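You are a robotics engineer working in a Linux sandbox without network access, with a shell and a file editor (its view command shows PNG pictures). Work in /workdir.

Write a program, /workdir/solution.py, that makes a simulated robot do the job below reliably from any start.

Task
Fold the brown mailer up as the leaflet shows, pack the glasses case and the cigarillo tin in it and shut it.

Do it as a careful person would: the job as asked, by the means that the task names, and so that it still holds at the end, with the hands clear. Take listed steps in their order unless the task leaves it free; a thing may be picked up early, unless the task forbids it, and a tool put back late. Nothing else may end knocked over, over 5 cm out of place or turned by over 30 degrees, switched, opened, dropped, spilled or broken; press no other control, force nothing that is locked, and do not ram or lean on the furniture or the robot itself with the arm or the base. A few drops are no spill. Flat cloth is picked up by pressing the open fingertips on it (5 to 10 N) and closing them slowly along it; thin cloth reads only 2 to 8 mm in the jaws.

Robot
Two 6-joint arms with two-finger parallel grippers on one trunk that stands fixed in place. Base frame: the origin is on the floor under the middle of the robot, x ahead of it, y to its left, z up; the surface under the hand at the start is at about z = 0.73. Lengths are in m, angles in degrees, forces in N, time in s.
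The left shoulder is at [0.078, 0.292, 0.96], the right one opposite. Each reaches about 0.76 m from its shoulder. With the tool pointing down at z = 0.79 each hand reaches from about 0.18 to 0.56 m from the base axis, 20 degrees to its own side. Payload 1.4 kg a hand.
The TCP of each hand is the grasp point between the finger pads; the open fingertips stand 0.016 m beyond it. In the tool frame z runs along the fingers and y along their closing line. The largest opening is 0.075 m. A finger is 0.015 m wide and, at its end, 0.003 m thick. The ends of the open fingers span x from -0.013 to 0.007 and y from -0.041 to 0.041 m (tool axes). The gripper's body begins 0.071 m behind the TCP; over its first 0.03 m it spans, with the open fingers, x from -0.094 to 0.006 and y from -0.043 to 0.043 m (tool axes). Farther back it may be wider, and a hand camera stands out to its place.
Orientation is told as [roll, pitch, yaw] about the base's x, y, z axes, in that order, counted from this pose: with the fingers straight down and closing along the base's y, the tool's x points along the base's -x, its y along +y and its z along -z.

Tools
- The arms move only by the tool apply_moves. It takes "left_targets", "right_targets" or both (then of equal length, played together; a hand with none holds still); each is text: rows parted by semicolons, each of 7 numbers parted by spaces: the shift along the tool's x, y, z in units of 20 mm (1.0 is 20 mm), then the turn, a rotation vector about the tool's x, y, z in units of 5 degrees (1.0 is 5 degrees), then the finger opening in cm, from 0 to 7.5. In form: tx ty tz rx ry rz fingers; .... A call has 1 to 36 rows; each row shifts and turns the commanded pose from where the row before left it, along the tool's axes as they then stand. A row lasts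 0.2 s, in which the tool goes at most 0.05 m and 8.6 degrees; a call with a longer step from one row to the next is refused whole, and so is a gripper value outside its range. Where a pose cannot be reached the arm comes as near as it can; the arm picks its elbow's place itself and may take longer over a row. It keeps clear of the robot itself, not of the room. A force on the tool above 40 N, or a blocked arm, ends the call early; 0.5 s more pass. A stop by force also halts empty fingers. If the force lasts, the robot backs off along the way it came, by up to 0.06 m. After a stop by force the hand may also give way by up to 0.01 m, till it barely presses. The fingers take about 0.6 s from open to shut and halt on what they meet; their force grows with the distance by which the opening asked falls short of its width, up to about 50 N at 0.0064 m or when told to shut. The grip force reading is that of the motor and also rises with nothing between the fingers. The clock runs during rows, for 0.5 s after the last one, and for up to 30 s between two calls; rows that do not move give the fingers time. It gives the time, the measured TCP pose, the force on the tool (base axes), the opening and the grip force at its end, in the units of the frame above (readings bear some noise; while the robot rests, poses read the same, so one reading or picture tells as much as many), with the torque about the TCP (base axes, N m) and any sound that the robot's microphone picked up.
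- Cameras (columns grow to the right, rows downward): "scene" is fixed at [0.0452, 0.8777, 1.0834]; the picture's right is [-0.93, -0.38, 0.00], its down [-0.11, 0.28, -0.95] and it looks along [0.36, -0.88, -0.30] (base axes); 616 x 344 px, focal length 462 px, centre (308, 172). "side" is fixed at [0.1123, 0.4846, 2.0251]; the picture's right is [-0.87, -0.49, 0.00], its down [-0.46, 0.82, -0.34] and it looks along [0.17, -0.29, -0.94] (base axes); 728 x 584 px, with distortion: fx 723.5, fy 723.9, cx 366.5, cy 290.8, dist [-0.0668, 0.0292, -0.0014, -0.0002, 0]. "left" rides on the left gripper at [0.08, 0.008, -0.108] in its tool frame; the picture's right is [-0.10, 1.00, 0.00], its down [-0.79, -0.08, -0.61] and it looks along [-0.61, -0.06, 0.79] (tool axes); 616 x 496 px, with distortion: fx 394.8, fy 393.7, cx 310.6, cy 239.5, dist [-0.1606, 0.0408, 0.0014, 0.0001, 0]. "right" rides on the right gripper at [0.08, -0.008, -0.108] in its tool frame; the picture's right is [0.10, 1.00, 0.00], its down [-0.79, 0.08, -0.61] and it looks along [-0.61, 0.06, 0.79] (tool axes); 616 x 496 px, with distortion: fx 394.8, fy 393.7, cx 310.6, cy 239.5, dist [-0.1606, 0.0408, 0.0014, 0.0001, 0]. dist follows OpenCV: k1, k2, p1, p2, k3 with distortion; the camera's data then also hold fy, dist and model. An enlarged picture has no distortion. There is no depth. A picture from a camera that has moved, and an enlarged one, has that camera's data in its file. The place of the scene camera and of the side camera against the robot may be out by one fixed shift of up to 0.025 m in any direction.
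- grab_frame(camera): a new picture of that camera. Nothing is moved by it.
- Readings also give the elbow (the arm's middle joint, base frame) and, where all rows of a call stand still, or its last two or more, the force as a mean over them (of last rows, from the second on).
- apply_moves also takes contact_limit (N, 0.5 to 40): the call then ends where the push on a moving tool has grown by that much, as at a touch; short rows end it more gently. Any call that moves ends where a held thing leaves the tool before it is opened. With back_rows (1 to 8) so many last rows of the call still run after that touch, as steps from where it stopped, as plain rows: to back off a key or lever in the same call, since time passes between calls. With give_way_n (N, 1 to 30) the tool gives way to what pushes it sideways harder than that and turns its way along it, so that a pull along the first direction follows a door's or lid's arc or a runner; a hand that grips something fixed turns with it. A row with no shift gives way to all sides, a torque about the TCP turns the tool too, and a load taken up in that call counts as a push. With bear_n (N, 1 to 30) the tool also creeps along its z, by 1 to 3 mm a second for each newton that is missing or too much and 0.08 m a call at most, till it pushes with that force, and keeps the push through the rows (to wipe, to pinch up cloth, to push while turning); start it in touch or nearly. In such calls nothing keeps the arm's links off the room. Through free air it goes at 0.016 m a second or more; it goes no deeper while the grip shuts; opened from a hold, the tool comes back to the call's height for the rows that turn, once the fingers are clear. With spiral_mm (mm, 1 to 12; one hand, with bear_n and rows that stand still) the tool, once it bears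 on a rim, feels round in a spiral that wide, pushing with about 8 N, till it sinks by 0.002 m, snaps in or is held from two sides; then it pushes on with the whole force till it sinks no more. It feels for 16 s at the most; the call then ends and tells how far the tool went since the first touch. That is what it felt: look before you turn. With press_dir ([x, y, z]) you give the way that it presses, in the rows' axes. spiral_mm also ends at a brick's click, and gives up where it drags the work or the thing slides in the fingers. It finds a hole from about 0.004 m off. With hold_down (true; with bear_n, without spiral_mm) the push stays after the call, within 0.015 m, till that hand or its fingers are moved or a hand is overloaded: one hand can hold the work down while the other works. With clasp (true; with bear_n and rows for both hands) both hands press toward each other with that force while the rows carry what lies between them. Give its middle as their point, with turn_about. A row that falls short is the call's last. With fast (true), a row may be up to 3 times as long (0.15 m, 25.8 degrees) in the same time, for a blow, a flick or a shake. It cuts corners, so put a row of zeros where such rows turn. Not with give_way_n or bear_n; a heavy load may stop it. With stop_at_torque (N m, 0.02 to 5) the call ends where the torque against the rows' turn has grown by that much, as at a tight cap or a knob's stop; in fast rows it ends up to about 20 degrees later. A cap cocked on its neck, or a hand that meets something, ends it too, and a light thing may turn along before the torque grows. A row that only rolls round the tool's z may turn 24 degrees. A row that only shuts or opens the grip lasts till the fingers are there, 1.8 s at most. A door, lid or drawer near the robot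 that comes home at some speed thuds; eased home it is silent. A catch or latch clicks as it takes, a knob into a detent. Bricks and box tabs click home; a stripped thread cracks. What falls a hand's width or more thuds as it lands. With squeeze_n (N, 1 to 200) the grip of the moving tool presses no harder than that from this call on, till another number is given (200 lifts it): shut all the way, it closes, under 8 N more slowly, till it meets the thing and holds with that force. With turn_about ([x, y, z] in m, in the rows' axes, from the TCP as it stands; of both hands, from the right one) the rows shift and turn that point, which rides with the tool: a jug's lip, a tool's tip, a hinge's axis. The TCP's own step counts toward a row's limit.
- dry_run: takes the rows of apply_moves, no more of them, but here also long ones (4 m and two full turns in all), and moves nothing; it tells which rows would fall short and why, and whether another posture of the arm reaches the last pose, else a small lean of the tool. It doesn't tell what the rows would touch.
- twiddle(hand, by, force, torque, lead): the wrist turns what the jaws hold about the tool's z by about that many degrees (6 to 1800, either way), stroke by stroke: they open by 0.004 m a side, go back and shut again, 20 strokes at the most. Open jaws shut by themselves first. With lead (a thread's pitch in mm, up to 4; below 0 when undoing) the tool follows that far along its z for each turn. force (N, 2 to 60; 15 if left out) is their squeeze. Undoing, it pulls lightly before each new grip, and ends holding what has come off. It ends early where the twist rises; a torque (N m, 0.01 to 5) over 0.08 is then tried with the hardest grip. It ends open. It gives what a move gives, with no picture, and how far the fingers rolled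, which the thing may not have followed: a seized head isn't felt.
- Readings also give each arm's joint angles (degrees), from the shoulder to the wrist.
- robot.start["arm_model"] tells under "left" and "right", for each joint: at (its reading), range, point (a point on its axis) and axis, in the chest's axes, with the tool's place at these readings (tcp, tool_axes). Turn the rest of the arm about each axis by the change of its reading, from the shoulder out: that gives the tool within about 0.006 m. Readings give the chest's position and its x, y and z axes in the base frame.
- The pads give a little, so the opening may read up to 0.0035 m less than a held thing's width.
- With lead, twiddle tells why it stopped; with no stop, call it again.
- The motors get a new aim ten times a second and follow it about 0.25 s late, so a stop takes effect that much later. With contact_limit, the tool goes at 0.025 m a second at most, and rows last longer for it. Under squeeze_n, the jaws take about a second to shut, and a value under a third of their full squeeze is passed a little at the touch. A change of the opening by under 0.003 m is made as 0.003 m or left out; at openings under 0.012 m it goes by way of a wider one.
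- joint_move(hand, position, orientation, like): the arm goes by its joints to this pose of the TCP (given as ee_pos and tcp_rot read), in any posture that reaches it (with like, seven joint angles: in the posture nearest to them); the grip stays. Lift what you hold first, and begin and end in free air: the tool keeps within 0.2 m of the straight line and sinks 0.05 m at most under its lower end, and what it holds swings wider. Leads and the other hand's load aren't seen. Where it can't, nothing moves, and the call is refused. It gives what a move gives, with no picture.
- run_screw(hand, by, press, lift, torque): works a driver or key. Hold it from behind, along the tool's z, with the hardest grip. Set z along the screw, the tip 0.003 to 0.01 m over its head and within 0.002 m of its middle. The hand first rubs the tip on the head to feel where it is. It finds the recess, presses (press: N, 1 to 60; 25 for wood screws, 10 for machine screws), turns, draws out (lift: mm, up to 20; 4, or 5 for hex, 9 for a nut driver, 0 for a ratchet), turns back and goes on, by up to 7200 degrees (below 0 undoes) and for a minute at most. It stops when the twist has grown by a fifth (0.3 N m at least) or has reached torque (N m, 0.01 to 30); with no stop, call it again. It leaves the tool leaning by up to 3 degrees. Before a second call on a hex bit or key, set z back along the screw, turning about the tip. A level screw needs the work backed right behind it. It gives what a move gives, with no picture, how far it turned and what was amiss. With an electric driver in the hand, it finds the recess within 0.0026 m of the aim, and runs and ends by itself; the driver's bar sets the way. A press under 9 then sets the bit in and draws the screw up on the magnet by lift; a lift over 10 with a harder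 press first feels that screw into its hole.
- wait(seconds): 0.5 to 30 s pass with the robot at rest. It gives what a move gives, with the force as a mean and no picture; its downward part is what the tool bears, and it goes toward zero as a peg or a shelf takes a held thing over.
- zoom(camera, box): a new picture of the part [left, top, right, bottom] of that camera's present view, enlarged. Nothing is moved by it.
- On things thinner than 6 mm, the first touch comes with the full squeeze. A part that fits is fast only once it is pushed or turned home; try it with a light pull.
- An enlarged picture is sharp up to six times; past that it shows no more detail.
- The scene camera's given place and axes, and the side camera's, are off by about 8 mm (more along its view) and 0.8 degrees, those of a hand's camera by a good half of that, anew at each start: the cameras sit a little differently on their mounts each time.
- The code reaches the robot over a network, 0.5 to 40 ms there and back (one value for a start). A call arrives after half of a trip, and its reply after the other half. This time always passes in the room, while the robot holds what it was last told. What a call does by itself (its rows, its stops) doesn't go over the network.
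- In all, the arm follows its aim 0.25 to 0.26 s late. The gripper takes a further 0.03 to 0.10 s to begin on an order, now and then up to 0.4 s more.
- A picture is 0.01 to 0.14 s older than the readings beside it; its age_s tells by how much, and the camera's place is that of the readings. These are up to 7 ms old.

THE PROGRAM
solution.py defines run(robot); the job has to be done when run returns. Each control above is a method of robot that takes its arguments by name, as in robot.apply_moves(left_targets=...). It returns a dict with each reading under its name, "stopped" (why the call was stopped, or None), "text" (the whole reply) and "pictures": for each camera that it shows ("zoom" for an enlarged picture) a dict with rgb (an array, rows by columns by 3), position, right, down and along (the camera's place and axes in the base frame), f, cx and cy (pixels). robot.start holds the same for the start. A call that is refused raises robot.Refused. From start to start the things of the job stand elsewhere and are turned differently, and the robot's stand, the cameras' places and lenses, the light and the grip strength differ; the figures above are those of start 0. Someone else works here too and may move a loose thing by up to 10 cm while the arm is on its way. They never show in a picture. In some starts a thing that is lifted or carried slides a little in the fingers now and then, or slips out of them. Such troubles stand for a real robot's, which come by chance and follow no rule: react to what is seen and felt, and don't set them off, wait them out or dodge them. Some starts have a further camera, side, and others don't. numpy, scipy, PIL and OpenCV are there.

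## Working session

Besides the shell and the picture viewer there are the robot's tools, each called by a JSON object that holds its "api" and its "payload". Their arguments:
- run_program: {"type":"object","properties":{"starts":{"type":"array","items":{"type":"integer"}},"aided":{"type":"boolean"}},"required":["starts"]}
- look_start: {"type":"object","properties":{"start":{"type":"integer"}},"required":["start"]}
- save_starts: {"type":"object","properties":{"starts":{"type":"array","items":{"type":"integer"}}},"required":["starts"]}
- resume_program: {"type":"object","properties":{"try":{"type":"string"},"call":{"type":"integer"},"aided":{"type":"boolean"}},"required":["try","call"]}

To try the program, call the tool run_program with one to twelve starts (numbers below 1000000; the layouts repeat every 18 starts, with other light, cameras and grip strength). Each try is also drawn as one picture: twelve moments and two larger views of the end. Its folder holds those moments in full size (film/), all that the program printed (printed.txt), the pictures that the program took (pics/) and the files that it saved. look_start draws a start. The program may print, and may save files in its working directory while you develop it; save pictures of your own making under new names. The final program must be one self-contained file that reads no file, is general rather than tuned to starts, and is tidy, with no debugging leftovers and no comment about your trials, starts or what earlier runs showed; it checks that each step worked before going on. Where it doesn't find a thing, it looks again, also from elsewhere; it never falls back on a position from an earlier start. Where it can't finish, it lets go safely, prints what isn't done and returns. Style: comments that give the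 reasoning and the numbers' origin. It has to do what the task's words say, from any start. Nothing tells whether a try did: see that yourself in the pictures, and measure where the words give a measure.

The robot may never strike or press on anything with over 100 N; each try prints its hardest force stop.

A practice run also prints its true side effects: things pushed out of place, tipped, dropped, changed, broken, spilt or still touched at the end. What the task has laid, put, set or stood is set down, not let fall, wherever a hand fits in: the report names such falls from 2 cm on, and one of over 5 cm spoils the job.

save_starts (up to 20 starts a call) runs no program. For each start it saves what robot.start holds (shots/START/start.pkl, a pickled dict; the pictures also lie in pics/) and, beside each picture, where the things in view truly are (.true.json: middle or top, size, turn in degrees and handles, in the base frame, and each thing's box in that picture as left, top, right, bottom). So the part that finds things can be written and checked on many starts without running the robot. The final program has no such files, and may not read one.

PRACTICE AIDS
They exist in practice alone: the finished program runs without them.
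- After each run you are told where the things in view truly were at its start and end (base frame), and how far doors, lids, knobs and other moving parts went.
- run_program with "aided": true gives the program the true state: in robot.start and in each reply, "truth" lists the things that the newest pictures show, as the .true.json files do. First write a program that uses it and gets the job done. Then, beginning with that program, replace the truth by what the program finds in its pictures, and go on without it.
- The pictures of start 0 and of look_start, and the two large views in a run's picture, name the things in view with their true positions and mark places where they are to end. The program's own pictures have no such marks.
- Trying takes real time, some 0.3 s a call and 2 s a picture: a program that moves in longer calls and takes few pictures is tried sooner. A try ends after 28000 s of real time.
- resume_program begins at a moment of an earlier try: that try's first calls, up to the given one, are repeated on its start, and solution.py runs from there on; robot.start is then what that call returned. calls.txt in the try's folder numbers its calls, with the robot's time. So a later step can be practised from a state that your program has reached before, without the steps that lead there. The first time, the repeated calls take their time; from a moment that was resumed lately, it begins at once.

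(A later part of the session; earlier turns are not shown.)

```bash
cd /workdir/dev; cat arm.py
```

```text
STIFF = np.array([80, 80, 80, 10, 10, 10.0])
TIP = np.array([0, 0, 0.016])
HEEL = np.array([0.006, 0, -0.071])
SIDE = {'left': 1, 'right': -1}
OTHER = {'left': 'right', 'right': 'left'}
U, V = np.array([1.0, 0, 0]), np.array([0, 1.0, 0])
FREE = np.zeros(6)
Way = namedtuple('Way', 'p R grip force', defaults=[FREE])

Sweep = namedtuple('Sweep', 'spare true ordered')

def gap(a, b):
    if a.true is None or b.true is None: return 1.0
    return min(apart(a.true, b.true) - 0.008, apart(a.ordered, b.ordered) - 0.012)

class Halt(Exception):
    pass

class Stopped(Halt):
    pass

def between(a, b, t):
    return Way(a.p + (b.p - a.p) * t, a.R @ rotmat(rotvec(a.R.T @ b.R) * t), b.grip, a.force + (b.force - a.force) * t)

def steps(a, b, step, deg):
    return int(np.ceil(max(np.linalg.norm(b.p - a.p) / step, np.degrees(np.linalg.norm(rotvec(a.R.T @ b.R))) / deg, np.linalg.norm(b.force - a.force) / 3, 0.5)))

def fill(first, ways, step, deg):
    out = []
    for a, b in zip([first] + ways, ways):
        n = steps(a, b, step, deg)
        out += [between(a, b, (i + 1) / n) for i in range(n)]
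    return out

class Arm:
    def __init__(self, name, start, world):
        self.name, self.world, self.kin = name, world, world.kin[name]
        self.sync(start)
        self.play = np.zeros(6)
    def sync(self, r):
        h = self.name
        self.cmd = Way(np.array(r[h + '_ee_pos']), from_rpy(r[h + '_tcp_rot']), float(np.clip(r[h + '_opening'] * 100, 0, 7.5)))
        self.read(r)
        self.q_aim = self.q_true()
        self.aim = Way(*self.true(), self.cmd.grip)
    def read(self, r):
        h = self.name
        self.p_read, self.R_read = np.array(r[h + '_ee_pos']), from_rpy(r[h + '_tcp_rot'])
        q = np.radians(np.array(r[h + '_joint angles'])[[0, 1, 3, 4, 5, 6]])
        self.q = self.kin.ik(self.p_read, self.R_read, q, 3)[0]
        self.lag = self.q - self.kin.ik(self.cmd.p, self.cmd.R, self.q, 8)[0]
        self.force, self.opening = np.array(r[h + '_ft_force']), r[h + '_opening']
    def q_true(self):
        return self.q + bend(self.kin, self.q, self.lag) + self.world.offset(self.name, self.q)
    def true(self):
        return self.kin.fk(self.q_true())[:2]
    def body(self):
        return Sweep(1, *[balls(self.kin, q, self.aim.grip) for q in (self.q_aim, self.order(self.q_aim, self.aim.force))])
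    def command(self, way):
        """The pose to command so that the hand truly comes to this way point."""
        q, err = self.kin.ik(way.p, way.R, self.q_aim)
        if err > 0.004: raise Halt('the %s arm cannot reach %s' % (self.name, np.round(way.p * 1000)))
        d = dead_band(self.kin, q)
        self.play = np.clip(self.play + 4 * (q - self.q_aim), -d, d)
        self.aim, self.q_aim = way, q
        return self.target()
    def order(self, q, force, play=0):
        lead = play + self.kin.jac(q)[2].T @ force / STIFF
        return q - self.world.offset(self.name, q - self.world.offset(self.name, q)) + lead + bend(self.kin, q, lead)
    def target(self):
        q = self.order(self.q_aim, self.aim.force, self.play)
        p, R = self.kin.fk(np.clip(q, self.kin.lim[:, 0] + 0.01, self.kin.lim[:, 1] - 0.01))[:2]
        return Way(p, R, self.aim.grip)
    def row(self, way):
        a, self.cmd = self.cmd, way
        return ' '.join('%.5f' % x for x in [*(a.R.T @ (way.p - a.p) / 0.02), *(np.degrees(rotvec(a.R.T @ way.R)) / 5), way.grip])

class Rig:
    sounds = ''
    def __init__(self, robot):
        self.robot = robot
        s = self.last = robot.start
        chest = np.array(s['chest position'])
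        self.world = World({h: Kin(s['arm_model'][h], chest) for h in HANDS})
        self.arm = {h: Arm(h, s, self.world) for h in HANDS}
    def B(self, *uvz):
        Rb, c = self.world.frame()
        return c + Rb @ np.ravel(uvz) / 1000
    def inB(self, p):
        Rb, c = self.world.frame()
        return (p - c) @ Rb * 1000
    def way(self, at, R, grip, force=(0, 0, 0), pad=0, tip=None):
        """The fingertips' lowest corner at a place of the box frame; pad = +-1 names one finger's pad."""
        Rb = self.world.frame()[0]
        if tip is None: tip = TIP + [np.clip(-0.04 * R[2, 0], -0.005, 0.004), pad * grip / 200, 0]
        return Way(self.B(at) - Rb @ R @ tip, Rb @ R, grip, np.r_[Rb @ force, Rb @ np.cross(R @ tip, force)])
    def send(self, cmds, carrying=False, **kw):
        todo = [{h: c[min(i, len(c) - 1)] for h, c in cmds.items()} for i in range(max(map(len, cmds.values())))]
        while todo:
            seq, at = [], {h: self.arm[h].cmd for h in HANDS}
            for nxt in todo:
                m = max(steps(at[h], nxt[h], 0.049, 8.5) for h in nxt)
                seq += [{h: between(at[h], nxt[h], (k + 1) / m) for h in nxt} for k in range(m)]
                at = nxt
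            idle = {h: self.arm[h].cmd for h in HANDS if h not in seq[0]}
            self.take(self.robot.apply_moves(**{h + '_targets': ';'.join(self.arm[h].row(s[h]) for s in seq[:36]) for h in seq[0]}, **kw))
            todo, why = seq[36:], self.last['stopped'] or ''.join(l for l in self.last['text'].split('\n') if 'out of reach' in l)
            if 'left the tool' in why and not carrying:
                # Card that slides between the jaws passes for a lost load; the stop has reset both commands.
                for a in self.arm.values(): a.cmd = Way(a.p_read, a.R_read, a.cmd.grip)
                todo = [{**idle, **s} for s in seq[int(re.search(r'row (\d+)', why).group(1)) - 1:]]
            elif why:
                for a in self.arm.values(): a.sync(self.last)
                raise Stopped(why)
    def take(self, r):
        self.last = r
        self.sounds += r['text']
        for a in self.arm.values(): a.read(r)
    def move(self, ways, step=0.025, deg=7, rest=0, **kw):
        cmds = {}
        for h, w in ways.items():
            a = self.arm[h]
            out = [a.command(x) for x in fill(a.aim, w, step, deg)]
            cmds[h] = out + out[-1:] * rest
        self.send(cmds, **kw)
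    def settle(self, h, tol=0.0015, tries=4):
        """Nudge the joints that rest short of their aim."""
        a = self.arm[h]
        for _ in range(tries):
            p, R = a.true()
            if np.linalg.norm(p - a.aim.p) < tol and np.linalg.norm(rotvec(R.T @ a.aim.R)) < 0.03: return
            e = a.q_aim - a.q_true()
            J = a.kin.jac(a.q_aim)[2]
            big = (np.linalg.norm(J[:3] * e, axis=0) > tol * 0.4) | (np.abs(e) > 0.015)
            d = dead_band(a.kin, a.q_aim)
            now = -a.lag - e / (1 + LAG_GAIN)
            push = np.where(np.sign(e) == np.sign(-a.lag), np.maximum(np.abs(a.lag), 0.8 * d), 0.8 * d) * np.sign(e)
            a.play = np.where(big, np.clip(push, -2 * d, 2 * d), now)
            self.send({h: [a.target()]})
    def sweep(self, h, ways, card=False, q=None, load=None, only=None):
        """Where the arm would be along these way points, and its least spare room (m) to the joints' ends, the robot's beam and the card."""
        a = self.arm[h]
        kin = a.kin
        q = kin.guess(ways[0].p) if q is None else q
        least, bodies = 1.0, []
        for w in ways:
            q, err = kin.ik(w.p, w.R, q)
            if err > 0.001: return Sweep(-1 - err, None, None)
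            both = q, a.order(q, w.force)
            bodies.append([balls(kin, x, w.grip) for x in both])
            for x, b in zip(both, bodies[-1]):
                ends = np.minimum(np.degrees(x - kin.lim[:, 0]) - [0, 0, 20, 2, 2, 1], np.degrees(kin.lim[:, 1] - x) - [0, 0, 6, 2, 2, 1])
                least = min(least, ends.min() * 0.002, off_box(b[:, :3], b[:, 3], *BEAM) - 0.008)
            b = bodies[-1][0]
            if only: least = min(least, self.world.off_card(b, only=only) + 0.008)
            if load is not None: least = min(least, self.world.off_card(np.column_stack([w.p + load[:, :3] @ w.R.T, load[:, 3]]), only=NAMES))
            least = min(least, self.world.off_card(b) if card else (b[2 * len(FINGER):, 2] - b[2 * len(FINGER):, 3]).min() - TABLE + 0.005)
        return Sweep(least, *[np.vstack(b) for b in zip(*bodies)])
    def room(self, h, ways, other=None, **kw):
        s = self.sweep(h, ways, **kw)
        return min(s.spare, gap(s, other or self.arm[OTHER[h]].body()))
    def best(self, h, options, plan, other=None, least=-0.006, **kw):
        """The first option that leaves 15 mm to spare, else the roomiest."""
        found = []
        for o in options:
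            found.append(self.room(h, plan(o), other, **kw))
            if found[-1] > 0.015: break
        if max(found) < least: raise Halt('the %s arm has no room to work (%.3f)' % (h, max(found)))
        self.note('best %.3f %s' % (max(found), options[int(np.argmax(found))]))
        return options[int(np.argmax(found))]
    def swing(self, h, a, b):
        """Way points between a and b. A wide turn goes joint by joint, since the shorter way round may cross the end of the wrist's range."""
        kin = self.arm[h].kin
        if np.linalg.norm(rotvec(a.R.T @ b.R)) < 1.5: return []
        qa, qb = [kin.ik(w.p, w.R, kin.guess(w.p))[0] for w in (a, b)]
        return [Way(*kin.fk(qa + (qb - qa) * t)[:2], b.grip) for t in (0.25, 0.5, 0.75)]
    def travel(self, h, to, load=None):
        """Through free air, by the shortest detour that keeps off the card and the other arm."""
        start = self.arm[h].aim._replace(force=FREE)
        back, aside = -self.world.frame()[0][:, 0], V * SIDE[h]
        other, grip = self.arm[OTHER[h]].body(), min(start.grip, to.grip)
        def spare(a, b):
            path = [a] + fill(a, self.swing(h, a, b) + [b], 0.02, 12)
            return self.room(h, path, other, card=True, load=load)
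        def exits(w):
            """Places near w from which the way to w is free, each with what it lacks of the room that w itself has (12 mm at most)."""
            shifts = [(0, 0, 0, 0), (5, 0, 0, 0), (10, 0, 0, 0), (0, 0, 0, 6), (0, 0, 0, 12), (5, 5, 0, 0), (10, 6, 0, 0), (0, 0, 10, 0), (4, 0, 10, 0), (10, 0, 10, 0), (16, 0, 6, 0), (8, 0, 20, 0)]
            need = min(0.012, spare(w, w) - 0.001)
            ends = [w._replace(p=w.p + np.array(k) / 100 @ [UP, back, aside, -w.R[:, 2]], grip=grip if any(k) else w.grip) for k in shifts]
            return [(e, spare(w, e) - need, min(0.012, spare(e, e) - 0.001)) for e in ends]
        length = lambda pair: np.linalg.norm(np.diff([start.p, pair[0][0].p, pair[1][0].p, to.p], axis=0), axis=1).sum()
        best = -0.012, None
        for (a, lack_a, need_a), (b, lack_b, need_b) in sorted(product(exits(start), exits(to)), key=length):
            if min(lack_a, lack_b) <= best[0]: continue
            score = min(lack_a, lack_b, spare(a, b) - max(0.003, min(need_a, need_b)))
            if score > best[0]: best = score, [a] + self.swing(h, a, b) + [b]
            if score >= 0: break
        if best[1] is None: raise Halt('no free way for the %s arm' % h)
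        self.move({h: best[1] + [to]}, step=0.04, deg=8, carrying=load is not None)
    def shoot(self, name, box=None):
        r = self.robot.grab_frame(camera=name) if box is None else self.robot.zoom(camera=name, box=box)
        return self.shot(name, r['pictures'][name if box is None else 'zoom'])
    def shot(self, name, pic):
        v = View(pic)
        if name not in HANDS:
            return dict(name=name, view=v, R=v.R, p=v.p)
        a = self.arm[name]
        return dict(name=name, view=v, R=a.R_read.T @ v.R, p=a.R_read.T @ (v.p - a.p_read), q=a.q.copy(), bend=bend(a.kin, a.q, a.lag))
    def find_tips(self, shot):
        h = shot['name']; v = shot['view']; a = self.arm[h]
        half = APEX[1] - (0.075 - a.opening) / 2
        px = [tip_pixel(v, v.pix((APEX * [1, 0, 1] + [0, s * half, 0] - shot['p']) @ shot['R'])) for s in (-1, 1)]
        if px[0] is None or px[1] is None: return None
        r = v.rays(np.array(px)) @ v.R @ shot['R'].T
        t = np.linalg.lstsq(np.stack([-r[0], r[1]], 1), [0, 2 * half, 0], rcond=None)[0]
        if np.linalg.norm(r[1] * t[1] - r[0] * t[0] - [0, 2 * half, 0]) > 0.002: return None
        return APEX * [1, 0, 1] - shot['p'] - (r[0] * t[0] + r[1] * t[1]) / 2
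```

```bash
cd /workdir/dev; sed -n 1,215p job.py
```

```text
CREASE = {'left': 'L', 'right': 'R'}
NOBODY = Sweep(1, None, None)
MOMENT = 1.26
LID = ('lid', 'flap', 'wingL', 'wingR')

def lean(yaw=0, pitch=0, roll=0):
    """Hand attitude in the box frame; pitch points the fingers toward the lid, roll toward the left."""
    return turn(U, roll) @ turn(V, -pitch) @ turn(UP, yaw) @ R0

def rise(e, deg):
    """Along a panel that lay in direction e and has risen by deg, and the way in which it folds on."""
    t = np.radians(deg)
    return e * np.cos(t) + UP * np.sin(t), UP * np.cos(t) - e * np.sin(t)

def slack(w, up=0.0):
    return w._replace(p=w.p + UP * up, force=FREE)

def few(ways, n=5):
    return [ways[i] for i in np.linspace(0, len(ways) - 1, n).round().astype(int)]

def via(keys, n):
    """n rows evenly along a table of key values."""
    keys = np.array(keys, float)
    return np.column_stack([np.interp(np.linspace(0, len(keys) - 1, n), range(len(keys)), k) for k in keys.T])

Goods = namedtuple('Goods', 'name size pose floor')
Panel = namedtuple('Panel', 'names hinge e length width')

class Job(Rig):
    packed = 0.0
    def angle(self, *names):
        return sum(self.world.angles()[n] for n in names)
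    def lift_off(self, h, by=0.04):
        a = self.arm[h].aim
        if self.packed: return self.let_go(h, 3, 0.05)
        self.move({h: [slack(a), slack(a, by)]})
    def holds(self, h, spots, press):
        s = SIDE[h]
        if self.packed:
            return [self.way((u, v, 46), lean(yaw, 0, -s * roll), 0, -6 * UP) for u, v in spots for roll in (25, 40, 10) for yaw in (90, -90)]
        leans = [(0, 10, 20), (0, 25, 35), (-30, 20, 30), (-60, 10, 20), (-60, 20, 35), (0, 10, 45), (-30, 35, 20), (-30, 30, 45), (-90, 0, 45), (30, 25, 30), (0, 45, 15), (0, 25, 20), (-30, 20, 15), (0, 25, 5)]
        return [self.way((u, v, 3), lean(s * yaw, pitch, -s * roll), 0, (0, 0, -press)) for u, v in spots for yaw, pitch, roll in leans]
    def hold(self, h, w):
        if self.arm[h].aim.force.any(): self.lift_off(h)
        if self.room(h, [slack(w, 0.03), w]) < 0.005: self.park(OTHER[h])
        if self.packed:
            self.travel(h, slack(w, 0.045)._replace(grip=3))
            self.move({h: [slack(w)._replace(grip=3)]}, step=0.015)
            self.move({h: [slack(w)]}, rest=2, squeeze_n=50)
            return self.move({h: [w]})
        self.travel(h, slack(w, 0.02))
        self.move({h: [slack(w), w]}, step=0.01)
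    def park(self, h):
        if self.arm[h].aim.force.any(): self.lift_off(h)
        self.travel(h, Way(np.array([0.3, 0.42 if h == 'left' else -0.25, 0.97]), R0, 7.5))
    def pairing(self, h, options, plan, spots, press=16, only=None, enough=0.015, **folds):
        """An option for hand h, and a place for the other hand to hold the card down, that leave both of them most room."""
        g = OTHER[h]
        holds = [(w, self.sweep(g, [w])) for w in self.holds(g, spots, press)]
        holds = [(w, b) for w, b in holds if b.spare > 0 and all(self.world.off_card(b.true[b.true[:, 2] > TABLE + 0.03], f, NAMES[2:] if self.packed else None) > 0.002 for f in [{}] + [{n: a * k for n, a in folds.items()} for k in np.linspace(0.12, 1, 8) if folds])]
        found = [(-1, None, None)]
        for o in options:
            mine = self.sweep(h, plan(o), only=only)
            if mine.spare < -0.006: continue
            found += [(min(mine.spare, b.spare + 0.005, gap(mine, b), 0.016), o, w) for w, b in holds]
            if max(f[0] for f in found) > enough: break
        return max(found, key=lambda f: f[0])
    def pair(self, h, options, plan, spots, **kw):
        """Has the other hand hold the card down, and gives the option for hand h."""
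        g = OTHER[h]
        now = self.arm[g].aim
        if self.arm[h].aim.force.any(): self.lift_off(h)
        if now.force.any() and min(np.linalg.norm(self.inB(now.p + now.R @ TIP)[:2] - s) for s in spots) < 15:
            try: return self.best(h, options[:9], plan, least=0.005, only=kw.get('only'))
            except Halt: pass
        spare, o, w = self.pairing(h, options, plan, spots, **kw)
        if spare < -0.006: raise Halt('no room for both arms (%.3f)' % spare)
        self.note('pair %.3f %s hold %s %s' % (spare, o, self.inB(w.p + w.R @ TIP).round(), to_rpy(self.world.frame()[0].T @ w.R).round()))
        self.hold(g, w)
        return o
    def edge_lift(self, P, R):
        c, e, L = P.hinge, P.e, P.length
        need = MOMENT * P.width / L
        N = 1 + 3 * need if len(P.names) == 1 else 5
        pad = np.sign(R[:, 1] @ e)
        at = lambda r, z, f=(0, 0, 0): self.way(c + e * r + UP * z, R, 7.5, f, pad)
        near = [at(L + 7, 30), at(L + 6, 8)]
        bite = [at(L + 6, 0, -3 * UP), at(L, 0, -4.5 * e - 1.5 * UP), at(L, 0, -N * e)]
        lift = []
        for deg in range(5, 51 + 20 * (len(P.names) - 1), 5):
            r, t = rise(e, deg)
            lift.append(self.way(c + r * L, R, 7.5, t * need * min(1, deg / 20) - r * N * (1 - deg / 150), pad))
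        return near, bite, lift, [at(r @ e * L + 10, r[2] * L + 2), at(L + 9, L * 0.6)]
    def push(self, c, e, L, deg, need, R, grip, drop=12):
        """The pad of the outer finger against the underside of a panel of length L that stands at deg."""
        r, t = rise(e, deg)
        down = R[:, 2] - np.cross(e, UP) * (R[:, 2] @ np.cross(e, UP))
        down = unit(down)
        tip = r * L + down * min(drop, L * r[2] - 4) if down @ t < 0 else r * (L - drop)
        return self.way(c + UP * 1.5 + tip - t * 1.5, R, grip, need * (t - r * np.interp(deg, (20, 45, 90), (1.5, 1, 0))), np.sign(R[:, 1] @ e))
    def overfold(self, P, R, grip, start, top):
        need = MOMENT * P.width / (P.length - 8)
        more = 2.6 if P.names == ['front'] else 1
        ways = [self.push(P.hinge, P.e, P.length, deg, need * np.interp(deg, (start, start + 18, 130, 150), (0.3, 1, 1, more)), R, grip) for deg in np.linspace(start, top, 24)]
        return [slack(ways[0])._replace(p=ways[0].p + self.world.frame()[0] @ P.e * 0.01)] + ways
    def brace(self, h, force):
        """The holding hand h leans against this push."""
        w = self.arm[h].aim
        f = -(0.8 if self.packed else 0.5) * force[:3] * [1, 1, 0] + w.force[:3] * UP
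        return w._replace(force=np.r_[f, np.cross(w.R @ TIP, f)])
    def work(self, h, ways, step, rest=0):
        """Hand h pushes along these way points while the holding hand leans against each push."""
        ways = fill(self.arm[h].aim, ways, step, 7)
        self.move({h: ways, OTHER[h]: [self.brace(OTHER[h], w.force) for w in ways]}, step=0.05, deg=8, rest=rest)
    def raise_edge(self, h, P, R):
        near = self.edge_lift(P(), R)[0]
        self.travel(h, near[0])
        self.move({h: near[1:]}, step=0.012)
        self.look(h)
        near, bite, lift, off = self.edge_lift(P(), R)
        self.move({h: near[1:]})
        self.settle(h)
        self.move({h: bite[:1]}, step=0.004)
        self.move({h: bite[1:2]}, step=0.003)
        self.work(h, bite[2:] + lift, 0.006); self.note('lifted')
        self.work(h, off, 0.01)
        self.look(h); self.note('let go')
        if self.angle(*P().names) < 8: raise Halt('the %s did not come up' % P().names[-1])
    def crease_flat(self, h, panel, attitude, options, top, spots):
        """options: (place along the hinge, lean along the hinge, tilt while folding over)"""
        def plan(o):
            near, bite, lift, _ = self.edge_lift(panel(o), attitude(o, 7))
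            return [near[1], bite[2], lift[-1]] + few(self.overfold(panel(o), attitude(o, o[2]), o[3], 20, top))
        o = self.pair(h, options, plan, spots, **{panel(options[0]).names[0]: top})
        P, R = panel(o), attitude(o, o[2])
        self.raise_edge(h, lambda: P, attitude(o, 7))
        ways = self.overfold(P, R, o[3], self.angle(*P.names), top)
        self.move({h: [slack(ways[0], 0.02), ways[0]]}, step=0.015)
        self.work(h, ways[1:], 0.007, rest=12); self.note('over')
        back = [slack(w) for w in self.overfold(P, R, o[3], 0.6 * top - 15, top)[:0:-4]]
        self.work(h, back + [slack(back[-1], 0.04)], 0.015)
        self.look(h); self.note('rest')
    def back_ear(self, h):
        s = SIDE[h]
        self.crease_flat(h, lambda o: Panel(['bear' + CREASE[h]], np.array([o[0], s * 95, 0]), s * V, 54.3, 62), lambda o, tilt: lean(0, o[1], -s * tilt),
                         [(88, p, t, 3) for p in (0, 12, 24, 36) for t in (10, 25, 40)], 150, [(30, -s * 20), (30, -s * 50), (10, -s * 50)])
    def front_wall(self, h):
        s = SIDE[h]
        self.crease_flat(h, lambda o: Panel(['front'], np.array([-59, s * o[0], 0]), -U, 68, 190), lambda o, tilt: turn(V, -tilt) @ lean(s * 90, 0, -s * o[1]),
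                         [(v, r, 7, g) for r in (0, 12, 24) for v in (30, 45) for g in (7.5, 5)], 157, [(28, 0), (28, -s * 15)])
    def side_panel(self, h, u):
        return Panel(['top' + CREASE[h], 'inner' + CREASE[h]], np.array([u, SIDE[h] * 170, 0]), SIDE[h] * V, 68.3, 112)
    def inner_hinge(self, h, u, outer, hook):
        """Where the inner wall turns, with the bend shared alike by the two creases of the top strip."""
        e = SIDE[h] * V
        return U * u + e * 98.2 + rise(e, outer)[0] * 68.1 + rise(e, outer + hook / 2)[0] * 6.7
    def side_up(self, h, outer, fold_to):
        s = SIDE[h]
        def path(o, hook):
            keys = [(0, hook), (5, 45), (0.3 * outer, 55), (0.55 * outer, 55), (0.83 * outer, 55), (outer, 65), (outer, 90), (outer, fold_to)]
            return [self.push(self.inner_hinge(h, o[0], A, K), s * V, 65.3, A + K, 1.8, lean(0, o[1], -s * o[2]), 3, drop=15) for A, K in via(keys, 29)]
        def plan(o):
            near, bite, lift, _ = self.edge_lift(self.side_panel(h, o[0]), lean(0, o[1], -s * 7))
            return [near[1], bite[2], lift[-1]] + few(path(o, 20))
        o = self.pair(h, [(-5, p, t) for p in (0, 12, 24, 36) for t in (15, 30)], plan, [(10, -s * 30), (10, -s * 55), (-12, -s * 20), (-12, -s * 45)])
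        P = self.side_panel(h, o[0])
        self.raise_edge(h, lambda: P, lean(0, o[1], -s * 7))
        ways = path(o, self.angle(*P.names))
        first = slack(ways[0])._replace(p=ways[0].p + self.world.frame()[0] @ P.e * 0.01)
        self.move({h: [slack(first, 0.02), first]}, step=0.015)
        self.work(h, ways, 0.01, rest=8); self.note('over')
        self.work(h, [slack(w, 0.003) for w in ways[:12:-3]] + [slack(ways[13], 0.05)], 0.015)
        self.look(h); self.note('rest')
    def on_panel(self, name, uv, along, edge, grip, force=(0, 0, 0), tip=None, **folds):
        """The jaws astride a panel, folded as given: fingertips at uv of the blank, fingers along one way of it, their straight edge facing another."""
        Rs, ts = fold({**self.world.angles(), **folds})
        R, t = Rs[NAMES.index(name)], ts[NAMES.index(name)]
        z = unit(along); x = unit(edge - z * (z @ edge))
        return self.way(R @ [*uv, 0] + t * 1000, R @ np.column_stack([x, np.cross(z, x), z]), grip, force, tip=tip)
    def front_ear(self, h):
        s, name = SIDE[h], 'fear' + CREASE[h]
        def at(o, deg, grip=0, wall=85):
            return self.on_panel(name, (-98, s * 130), turn(UP, s * o[0]) @ U, -s * V, grip, **{'front': wall, name: deg})
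        def astride(o, deg, wall=85, spare=0, push=0):
            """The hand is turned to o[1] already; its nearer pad lies against the end of the ear, which stands at deg."""
            w, behind = at(o, o[1], 0, wall), np.radians(o[1] - deg)
            grip = min(7.5, 4 + (o[1] - ear) * 0.07)
            off = w.R[:, 1] * np.sign(w.R[:, 1] @ (at(o, o[1] - 10, 0, wall).p - w.p))
            shift = w.R[:, 0] * max(0, 46 - 54 * np.cos(behind)) + off * (54 * np.sin(behind) + 1.5 + spare - grip * 5) - UP * 10
            return Way(w.p + shift / 1000, w.R, grip, np.r_[-off * push, np.cross(w.R @ TIP, -off * push) * 0.5])
        ear, clear = self.angle(name), lambda o: np.interp(o[1] - ear, (0, 35), (18, 7))
        options = [(lean, ear + ahead) for ahead in (0, 20, 35, 50, 62, 72) for lean in (0, -15, 15, -30, 30)]
        o = self.pair(h, options, lambda o: [astride(o, ear, spare=clear(o)), at(o, 55), at(o, 100), at(o, 153)], [(30, -s * 20), (30, -s * 50), (10, -s * 50)], **{name: 153})
        self.travel(h, slack(astride(o, ear, self.angle('front'), clear(o)), 0.05))
        self.look(h)
        ear, wall = self.angle(name), self.angle('front')
        self.move({h: [astride(o, ear, wall, clear(o))]}); self.note('astride')
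        wall = 91
        drawn = [astride(o, deg, wall, 0, 2.5) for deg in np.arange(ear, o[1] - 22, 7)]
        self.move({h: drawn + [at(o, o[1], self.arm[h].aim.grip, wall), at(o, o[1], 0, wall)]}, step=0.01, rest=2, squeeze_n=20); self.note('gripped')
        self.move({h: [at(o, deg, 0, wall) for deg in np.arange(153, o[1], -8)[::-1]]}, deg=8.3, rest=12); self.note('over')
        self.move({h: [at(o, deg, 0, wall) for deg in range(140, 89, -10)] + [at(o, 90, 2, wall)]}, rest=1)
        self.lift_off(h, 0.05)
        self.look(h); self.note('rest')
    def on_ear(self, h, deg, pitch, grip=0, force=(0, 0, 0), depth=26):
        """Astride the standing back ear, with the back wall risen by deg."""
        r, t = rise(U, deg)
        return self.way(U * 59 + SIDE[h] * V * 95 + UP * 1.5 + r * 33 + t * depth, lean(0, pitch, 0), grip, force)
    def back_wall(self, h):
        """Swings the back wall up by its ear, in strokes, and keeps it pressed down there."""
        s, g = SIDE[h], OTHER[h]
        def stroke(start, pitch):
            end = min(94, start + 48 - pitch)
            return [self.on_ear(h, deg, 48 - end + deg, 0, -UP * np.interp(deg, (55, 90), (0, 6))) for deg in np.linspace(start, end, 9)], end
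```

```bash
cd /workdir/dev; sed -n 216,401p job.py; cat steps.py e26.py rec.py mk.sh
```

```text
        for _ in range(5):
            start = self.angle('back')
            pitch = self.pair(h, [p for p in (-20, -12, -4, 4, 12, 20) if p > start - 56], lambda p: few(stroke(start, p)[0], 3), [(-10, -s * 10), (10, -s * 20), (-20, -s * 30)], back=90)
            if start < 5:
                self.travel(h, slack(stroke(start, pitch)[0][0], 0.045)._replace(grip=4))
                self.look(h)
            ways, end = stroke(start, pitch)
            self.move({h: [slack(ways[0])._replace(grip=3)]}, step=0.015); self.note('astride')
            self.move({h: [slack(ways[0])]}, rest=2, squeeze_n=50)
            self.move({h: ways}, rest=3); self.note('up')
            if end > 88: break
            back = few(ways[::-1], 9)[:1 + int(8 * 24 / (end - start))]
            self.move({h: back + [slack(back[-1])._replace(grip=3)]}, rest=1)
            self.look(h); self.note('rest')
        self.move({h: [self.on_ear(h, 91, 45, 0, -10 * UP)]})
        self.lift_off(g, 0.11)
        self.look(g); self.note('held')
    def roll(self, h):
        s = SIDE[h]; e = s * V
        names = [n + CREASE[h] for n in ('outer', 'top', 'inner')]
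        def at(u, pitch, v, z, tilt, grip, inward, down):
            return self.way((u, s * v, z), lean(0, pitch, -s * tilt), grip, -e * inward - UP * down, s)
        def swing(o, A, K):
            out = []
            for a in np.linspace(A - 10, 82, 14):
                k, r, need = [np.interp(a, (A, A + 17, 82), x) for x in ((K, K + 8, 70), (22, 22, 28), (0.3, 2, 2.7))]
                along, t = rise(e, a + k)
                p = self.inner_hinge(h, 0, a, 10) + UP * 1.5 + along * r - t * 1.5
                span = np.clip(p[2] - 30, 0, 42)
                out.append(at(*o, p @ e + span, p[2] - span, 45, span / 7, -need * t @ e, -need * t[2]))
            return out
        def shut(o):
            keys = [(*o, 47, 45, 6, 2.5, 2), (*o, 48, 30, 5.4, 3, 2.5), (*o, 47, 15, 4.8, 3, 3), (22, 44, 43, 5, 4, 2.5, 4), (26, 47, 36, 0, 3.2, 2, 4), (26, 47, 30, 0, 2.4, 1, 2)]
            return [at(u, pitch, 99.7, *k) for u, pitch, *k in via(keys, 16)]
        heel = lambda z, grip, down=0: self.way((-36, s * 94.8, z), lean(0, 47, 0), grip, -down * UP, tip=HEEL)
        A, K = self.angle(names[0]), self.angle(*names[1:])
        options, plan = [(15, 40), (20, 46), (5, 32)], lambda o: few(swing(o, A, K), 3) + few(shut(o), 3) + [heel(70, 0, 14)]
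        o = self.best(h, options, plan, only=LID) if self.arm[OTHER[h]].aim.force.any() else self.pair(h, options, plan, [(-10, -s * 30), (-10, -s * 50), (10, -s * 40)], only=LID)
        ways = swing(o, A, K)
        self.travel(h, slack(ways[0], 0.02)); self.note('near')
        self.move({h: ways[:7]}, step=0.01); self.note('half')
        self.move({h: ways[7:] + shut(o)[:1]}, step=0.01); self.note('swung')
        self.move({h: shut(o)[1:]}, step=0.01); self.note('down')
        self.sounds = ''
        for _ in range(3):
            self.move({h: [heel(86, 1.6), heel(90, 0)]}, rest=4, squeeze_n=50); self.note('pinched %.4f' % self.arm[h].opening)
            if self.arm[h].opening > 0.0105: continue
            for f in (3, 10):
                if 'click' in self.sounds: break
                self.move({h: [heel(73, 0, f)]}, step=0.005, rest=2, squeeze_n=5); self.note('pressed %.4f ' % self.arm[h].opening + 'CLICK' * ('click' in self.sounds))
            if 'click' in self.sounds: break
        self.let_go(h)
    def let_go(self, h, grip=4, by=0.08):
        w = slack(self.arm[h].aim)
        self.move({h: [w, w._replace(grip=grip)]}, rest=1)
        out = w._replace(p=w.p - w.R[:, 2] * by, grip=grip)
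        self.move({h: [out, slack(out, max(0, TABLE + 0.1 - (out.p + out.R @ TIP)[2]))]})
        self.look(h); self.note('free')
    def carried(self, w, pose):
        """The way point w, moved along with the mailer from where that lies to this pose."""
        Rb, c = self.world.frame()
        D = rotmat(UP * pose[2]) @ Rb.T
        return Way(np.r_[pose[:2], TABLE] + D @ (w.p - c), D @ w.R, w.grip, np.r_[D @ w.force[:3], D @ w.force[3:]])
    def drag(self, h, goal):
        self.park(OTHER[h])
        def path(o):
            now = self.world.x[self.world.at['box']]
            return [self.carried(self.on_ear(h, 0, o, 0, -UP), now + (goal - now) * t) for t in np.linspace(0, 1, 5)]
        o = self.best(h, [0, 12, 24, -12, 36], path)
        self.travel(h, slack(self.on_ear(h, 0, o, 4), 0.045))
        self.look(h)
        self.move({h: [self.on_ear(h, 0, o, 4)]}, step=0.015)
        self.move({h: [self.on_ear(h, 0, o)]}, rest=2, squeeze_n=50)
        self.move({h: path(o)}, step=0.012, deg=3)
        self.settle(h)
        self.world.x[self.world.at['box']] = goal
        self.let_go(h, by=0.05)
    def on_goods(self, thing, o, grip, pose=None, floor=None):
        """The jaws across the goods' width, leaning by o[1] toward one end, the fingertips 3 mm above what the goods lie on."""
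        x, y, yaw = thing.pose if pose is None else pose
        R = rotmat(UP * (yaw + np.pi * o[0])) @ lean(0, o[1], 0)
        at = np.array([x, y, (thing.floor if floor is None else floor) + 0.003]) + unit(R[:, 0] * [1, 1, 0]) * 0.002
        return Way(at - R @ (TIP + [0.005, 0, 0]), R, grip)
    def pack(self, thing):
        h, floor = 'right', TABLE + 2 * HALF + self.packed
        self.park('left')
        wide = thing.size[1] * 100
        def place(o, grip):
            x, y, yaw = self.world.x[self.world.at['box']]
            return self.on_goods(thing, (0, o[1]), grip, (*self.B(-2, 0, 0)[:2], yaw + np.pi / 2), floor)
        o = self.best(h, [(end, lean) for lean in (20, 30, 10, 40) for end in (0, 1)], lambda o: [self.on_goods(thing, o, 7.5), slack(place(o, wide), 0.085), place(o, wide)])
        w = self.on_goods(thing, o, 7.5)
        self.travel(h, slack(w, 0.04))
        self.move({h: [slack(w, 0.012)]}); self.settle(h); self.move({h: [w]}, step=0.006); self.note('around')
        self.move({h: [w._replace(grip=0)]}, rest=4, squeeze_n=25); self.note('gripped %.4f' % self.arm[h].opening)
        over = slack(place(o, 0), TABLE + 0.085 - floor)
        self.move({h: [slack(w, 0.035)._replace(grip=0)]}, carrying=True)
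        Rb = self.world.frame()[0]
        stage = over._replace(p=over.p + Rb @ [-0.035, -0.2, 0])
        self.travel(h, stage, np.array([[*(self.arm[h].aim.R.T @ (UP * 0.007 + unit(w.R[:, 0] * [1, 1, 0]) * d) + TIP), 0.025] for d in (-0.05, 0, 0.05)]))
        self.move({h: [over._replace(p=over.p + Rb @ [-0.02, 0, 0]), over]}, carrying=True); self.note('over')
        self.settle(h)
        self.move({h: [slack(place(o, 0), 0.012), slack(place(o, 0), -0.002)]}, step=0.012, rest=1, carrying=True); self.note('set')
        self.move({h: [place(o, wide + 0.7)]}, rest=2)
        over = over._replace(grip=wide + 0.7)
        self.move({h: [over, over._replace(p=over.p + Rb @ [-0.02, -0.02, 0.01])]})
        self.packed += thing.size[2]
        self.look(h); self.note('rest')
    def wing(self, h):
        s, name = SIDE[h], 'wing' + CREASE[h]
        def at(o, deg, need=0, off=0, grip=7.5):
            """The front finger's innermost corner on the wing's outer face; the other finger stays behind the lid."""
            Rs, ts = fold({**self.world.angles(), name: deg, 'lid': self.angle('lid') + 3 * need * np.cos(np.radians(deg))})
            R, t = Rs[NAMES.index(name)], ts[NAMES.index(name)]
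            hand = lean(s * o[0], 0, -s * o[1])
            tip = TIP + [-0.005 * s * np.sign(hand[1, 0]), -np.sign(hand[0, 1]) * grip / 200, 0]
            spot = [187, s * (87.5 + np.interp(deg, (140, 175), (44, 30))), -np.interp(deg, (0, 90), (6, 1.5)) - off]
            return self.way(R @ spot + t * 1000, hand, grip, R @ [0, s * 0.15 * (deg < 100), 1] * need, tip=tip)
        plan = lambda o: [at(o, 0, 0, 14)] + [at(o, deg, 3.2) for deg in (0, 50, 90, 125)] + [at(o, 175, 0, 0, 0.6)]
        options = [(90, 45), (90, 38), (-90, 75), (-90, 68), (90, 32), (-90, 62)]
        o = self.pair(h, options, plan, [(-59, -s * 30), (-59, -s * 50), (-59, s * 25)], only=('flap',), **{name: 160})
        aside = lambda w: w._replace(p=w.p + self.world.frame()[0] @ V * s * 0.04)
        self.travel(h, aside(at(o, self.angle(name), 0, 14)))
        self.look(h)
        start = self.angle(name)
        self.move({h: [at(o, start, 0, 14)]}); self.note('behind')
        ways = [at(o, deg, np.interp(deg - start, (0, 15), (1, 3.2))) for deg in np.linspace(start, 125, 20)]
        ways += [at(o, deg, need, 0, grip) for deg, need, grip in via([(130, 3.2, 7), (145, 3, 3.5), (160, 1, 1.8), (175, 0, 0.6)], 10)]
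        self.work(h, ways, 0.01); self.note('over')
        self.move({h: [ways[-1]._replace(grip=0)]}, rest=10, squeeze_n=12); self.note('pinched')
        back = [at(o, deg, 0, 3, grip) for deg, grip in via([(160, 2.5), (135, 5), (110, 7), (85, 7.5)], 7)]
        self.work(h, back + [aside(back[-1])], 0.025)
        self.look(h); self.note('rest')
    def flap(self, h):
        s = SIDE[h]
        def at(o, deg, grip=0, pull=0, lid=0):
            """The jaws astride the flap, the fingers slanting inward by o[0]."""
            D = turn(UP, s * o[0])
            return self.on_panel('flap', (241.5 + 22, s * 45), D @ -U, D @ V * s, grip, pull * U, TIP, lid=lid, flap=deg)
        path = lambda o: [at(o, deg, 0, np.interp(deg, (0, 15), (0, 2.2))) for deg in np.linspace(self.angle('flap'), o[1], 15)]
        options = [(slant, top) for top in (104, 94, 84) for slant in (90, 78, 66)]
        o = self.pair(h, options, lambda o: few(path(o)), [(-59, -s * 30), (-59, -s * 50)], enough=0.004, flap=105, lid=3)
        astride = lambda: at(o, self.angle('flap'), 4, 0, self.angle('lid'))
        self.travel(h, astride()._replace(p=astride().p - astride().R[:, 2] * 0.06))
        self.look(h)
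        self.move({h: [astride()]}, step=0.02)
        self.settle(h)
        self.move({h: [astride()._replace(grip=0)]}, rest=2, squeeze_n=50); self.note('gripped')
        self.work(h, path(o), 0.02, rest=8); self.note('over')
        self.work(h, [at(o, deg) for deg in np.linspace(o[1], 0.56 * o[1], 7)[1:]], 0.02)
        self.let_go(h, 3, 0.06)
    def on_lid(self, h, roll, lid, flap, pitch, r, spare, load, back):
        """One fingertip on the flap, r from its crease, and the other on the lid (or spare short of it): the jaws hold the corner like a V-block."""
        Rs, ts = fold({**self.world.angles(), 'lid': lid, 'flap': flap})
        (A, a), (B, b) = [(Rs[NAMES.index(n)], ts[NAMES.index(n)] * 1000) for n in ('lid', 'flap')]
        hinge, front, across = A @ [127, 0, -1.5] + a, B @ [241.5 + r, 0, -1.5] + b, turn(V, -pitch) @ U
        gap = min((hinge - front) @ A[:, 2] / (across @ A[:, 2]) + spare, 75)
        mid = front + across * gap / 2
        arm = (front if spare else mid) - hinge
        down = (load * MOMENT * 175 + back * arm[2]) / -arm[0]
        return self.way(mid, turn(V, -pitch) @ lean(-SIDE[h] * 90, 0, -SIDE[h] * roll), gap / 10, U * back - UP * down)
    def shut(self, h):
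        self.park(OTHER[h])
        if self.arm[h].aim.force.any(): self.lift_off(h)
        def path(o):
            lid, flap = self.angle('lid'), self.angle('flap')
            keys = [(lid, flap, o[1], 42, 26, 0, 0), (lid + 8, flap + 16, o[1], 42, 22, 0.4, 0), (12, 88, o[1], 42, 16, 0.7, 1), (18, 100, o[1] - 3, 41, 8, 0.8, 1.5), (27, 110, o[1] - 6, 40, 2, 0.8, 1.5),
                    (38, 117, -4, 39, 0, 0.8, 1), (47, 118, 5, 38, 0, 0.8, 1), (55, 118, 13, 38, 0, 0.8, 1), (63, 118, 20, 38, 0, 0.8, 1), (70, 118, 25, 38, 0, 0.8, 1)]
            return [self.on_lid(h, o[0], *k) for k in via(keys, 28)]
        def press(o, lid, pitch, r, grip, force):
            along, t = rise(U, 90 + lid)
            return self.way(U * 59 + UP * 69.5 + along * r - t * 1.5, turn(V, -pitch) @ lean(-SIDE[h] * 90, 0, -SIDE[h] * o[0]), grip, t * force, SIDE[h])
        o = self.best(h, [(roll, pitch) for pitch in (0, 8, 16) for roll in (0, 10, 20)], lambda o: [slack(path(o)[0], 0.015)] + few(path(o), 7))
        self.travel(h, slack(path(o)[0], 0.015))
        self.look(h)
        ways = path(o)
        self.move({h: ways[:16]}, step=0.012, squeeze_n=8); self.note('bent')
        self.move({h: ways[16:]}, step=0.012); self.note('entered')
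        self.move({h: [press(o, *k) for k in via([(71, 20, 66, 6, 4), (72, 8, 66, 7.5, 5), (77, -2, 66, 7.5, 6), (84, -6, 66, 7.5, 7), (90, -8, 66, 7.5, 8)], 9)]}, step=0.01, rest=3); self.note('down')
        w = self.arm[h].aim
        self.move({h: [slack(w), slack(w, 0.05)]})
        self.look(h); self.note('off')
        w = press(o, 91, 0, 98, 0, 9)
        self.move({h: [slack(w, 0.04), slack(w), w]}, step=0.012, rest=12); self.note('pressed')
        self.move({h: [slack(w), slack(w, 0.1)]})
        self.look(h); self.note('rest')
L_, R_ = HANDS
STEPS=[('back_ear',L_),('drag',L_,np.array([0.385,0.14,np.radians(-3)])),('front_wall',L_),('front_ear',L_),('side_up',L_,44,100),('back_ear',R_),('front_ear',R_),('side_up',R_,90,112),('back_wall',L_),('roll',R_),('let_go',L_),('roll',L_)]
def run(robot):
    import time
    j = Aided(robot); REC = []
    def rec(name, tag, box=None):
        r = j.robot.grab_frame(camera=name) if box is None else j.robot.zoom(camera=name, box=box)
        pic = r['pictures'][name if box is None else 'zoom']; s = j.shot(name, pic); s.pop('view')
        REC.append(dict(s, tag=tag, pic=dict(pic, rgb=cv2.imencode('.png', pic['rgb'])[1]), opening={h: a.opening for h, a in j.arm.items()}, qs={h: a.q.copy() for h, a in j.arm.items()}, truth=r.get('truth')))
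    for x, z, pitch in ((0.33, 1.04, 20), (0.26, 0.97, 0)):
        j.move({h: [Way(np.array([x, y, z]), lean(0, pitch, 0), 0)] for h, y in (('left', 0.33), ('right', -0.12))}, step=0.04, deg=8, rest=2)
        for h in HANDS: rec(h, 'survey')
    rec('scene', 'survey'); j.last = j.robot.wait(seconds=0.5); j.true_box()
    j.move({'left': [Way(np.array([0.27, 0.5, 0.98]), turn(UP, 30) @ R0, 7.5)], 'right': [Way(np.array([0.3, -0.35, 0.98]), R0, 7.5)]}, step=0.04, deg=8)
    for h, sg in SIDE.items():
        home = j.arm[h].aim
        for u, v, zz, yaw, tilt in ((60, 100, 150, 0, 0), (30, 120, 100, -55, 20), (60, 60, 100, 50, 10)):
            p = j.B(u, sg * v, zz)
            out = unit(np.r_[(p - [0.06, sg * 0.3, 0])[:2], 0])
            far = np.linalg.norm((p - [0.06, sg * 0.3, 0])[:2])
            R = turn(np.cross(out, UP), tilt + max(0, far - 0.42) * 200) @ turn(UP, np.degrees(np.arctan2(out[1], out[0])) + sg * yaw) @ R0
            j.move({h: [Way(p, R, 7.5)]}, rest=2, step=0.04, deg=8)
            rec(h, 'calib')
        j.move({h: [home]}, step=0.04, deg=8)
    pickle.dump(dict(rec=REC, start={k: v for k, v in robot.start.items() if k != 'pictures'}), open('rec.pkl', 'wb'))
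    print('side' in robot.start['pictures'], j.last['time_s'])
import pickle,glob,sys,time
for f in 'base vis body est arm job'.split(): exec(compile(open('/workdir/dev/%s.py' % f).read(), f, 'exec'))
np.set_printoptions(precision=1, suppress=True, linewidth=220)
def recs(run):
    d=pickle.load(open(glob.glob('/workdir/runs/%s/rec.pkl'%run)[0],'rb'))
    for r in d['rec']:
        if 'pic' in r: r['pic']['rgb']=cv2.imdecode(r['pic']['rgb'],1); r['view']=View(r['pic'])
    return d
def sheet(ims,cols,w,gamma=0.75):
    ims=[cv2.resize(i,(w,i.shape[0]*w//i.shape[1]),interpolation=cv2.INTER_AREA) for i in ims]; h=max(i.shape[0] for i in ims)
    ims=[np.pad(i,((0,h-i.shape[0]),(0,0),(0,0))) for i in ims]; ims+=[ims[0]*0]*(-len(ims)%cols)
    im=np.vstack([np.hstack(ims[i:i+cols]) for i in range(0,len(ims),cols)])
    cv2.imwrite('/workdir/pics/a.png',(255*(im[...,::-1]/255.)**gamma).astype(np.uint8))
#!/bin/bash
cd /workdir/dev; cat "$@" > ../solution.py; python3 -m py_compile ../solution.py
```

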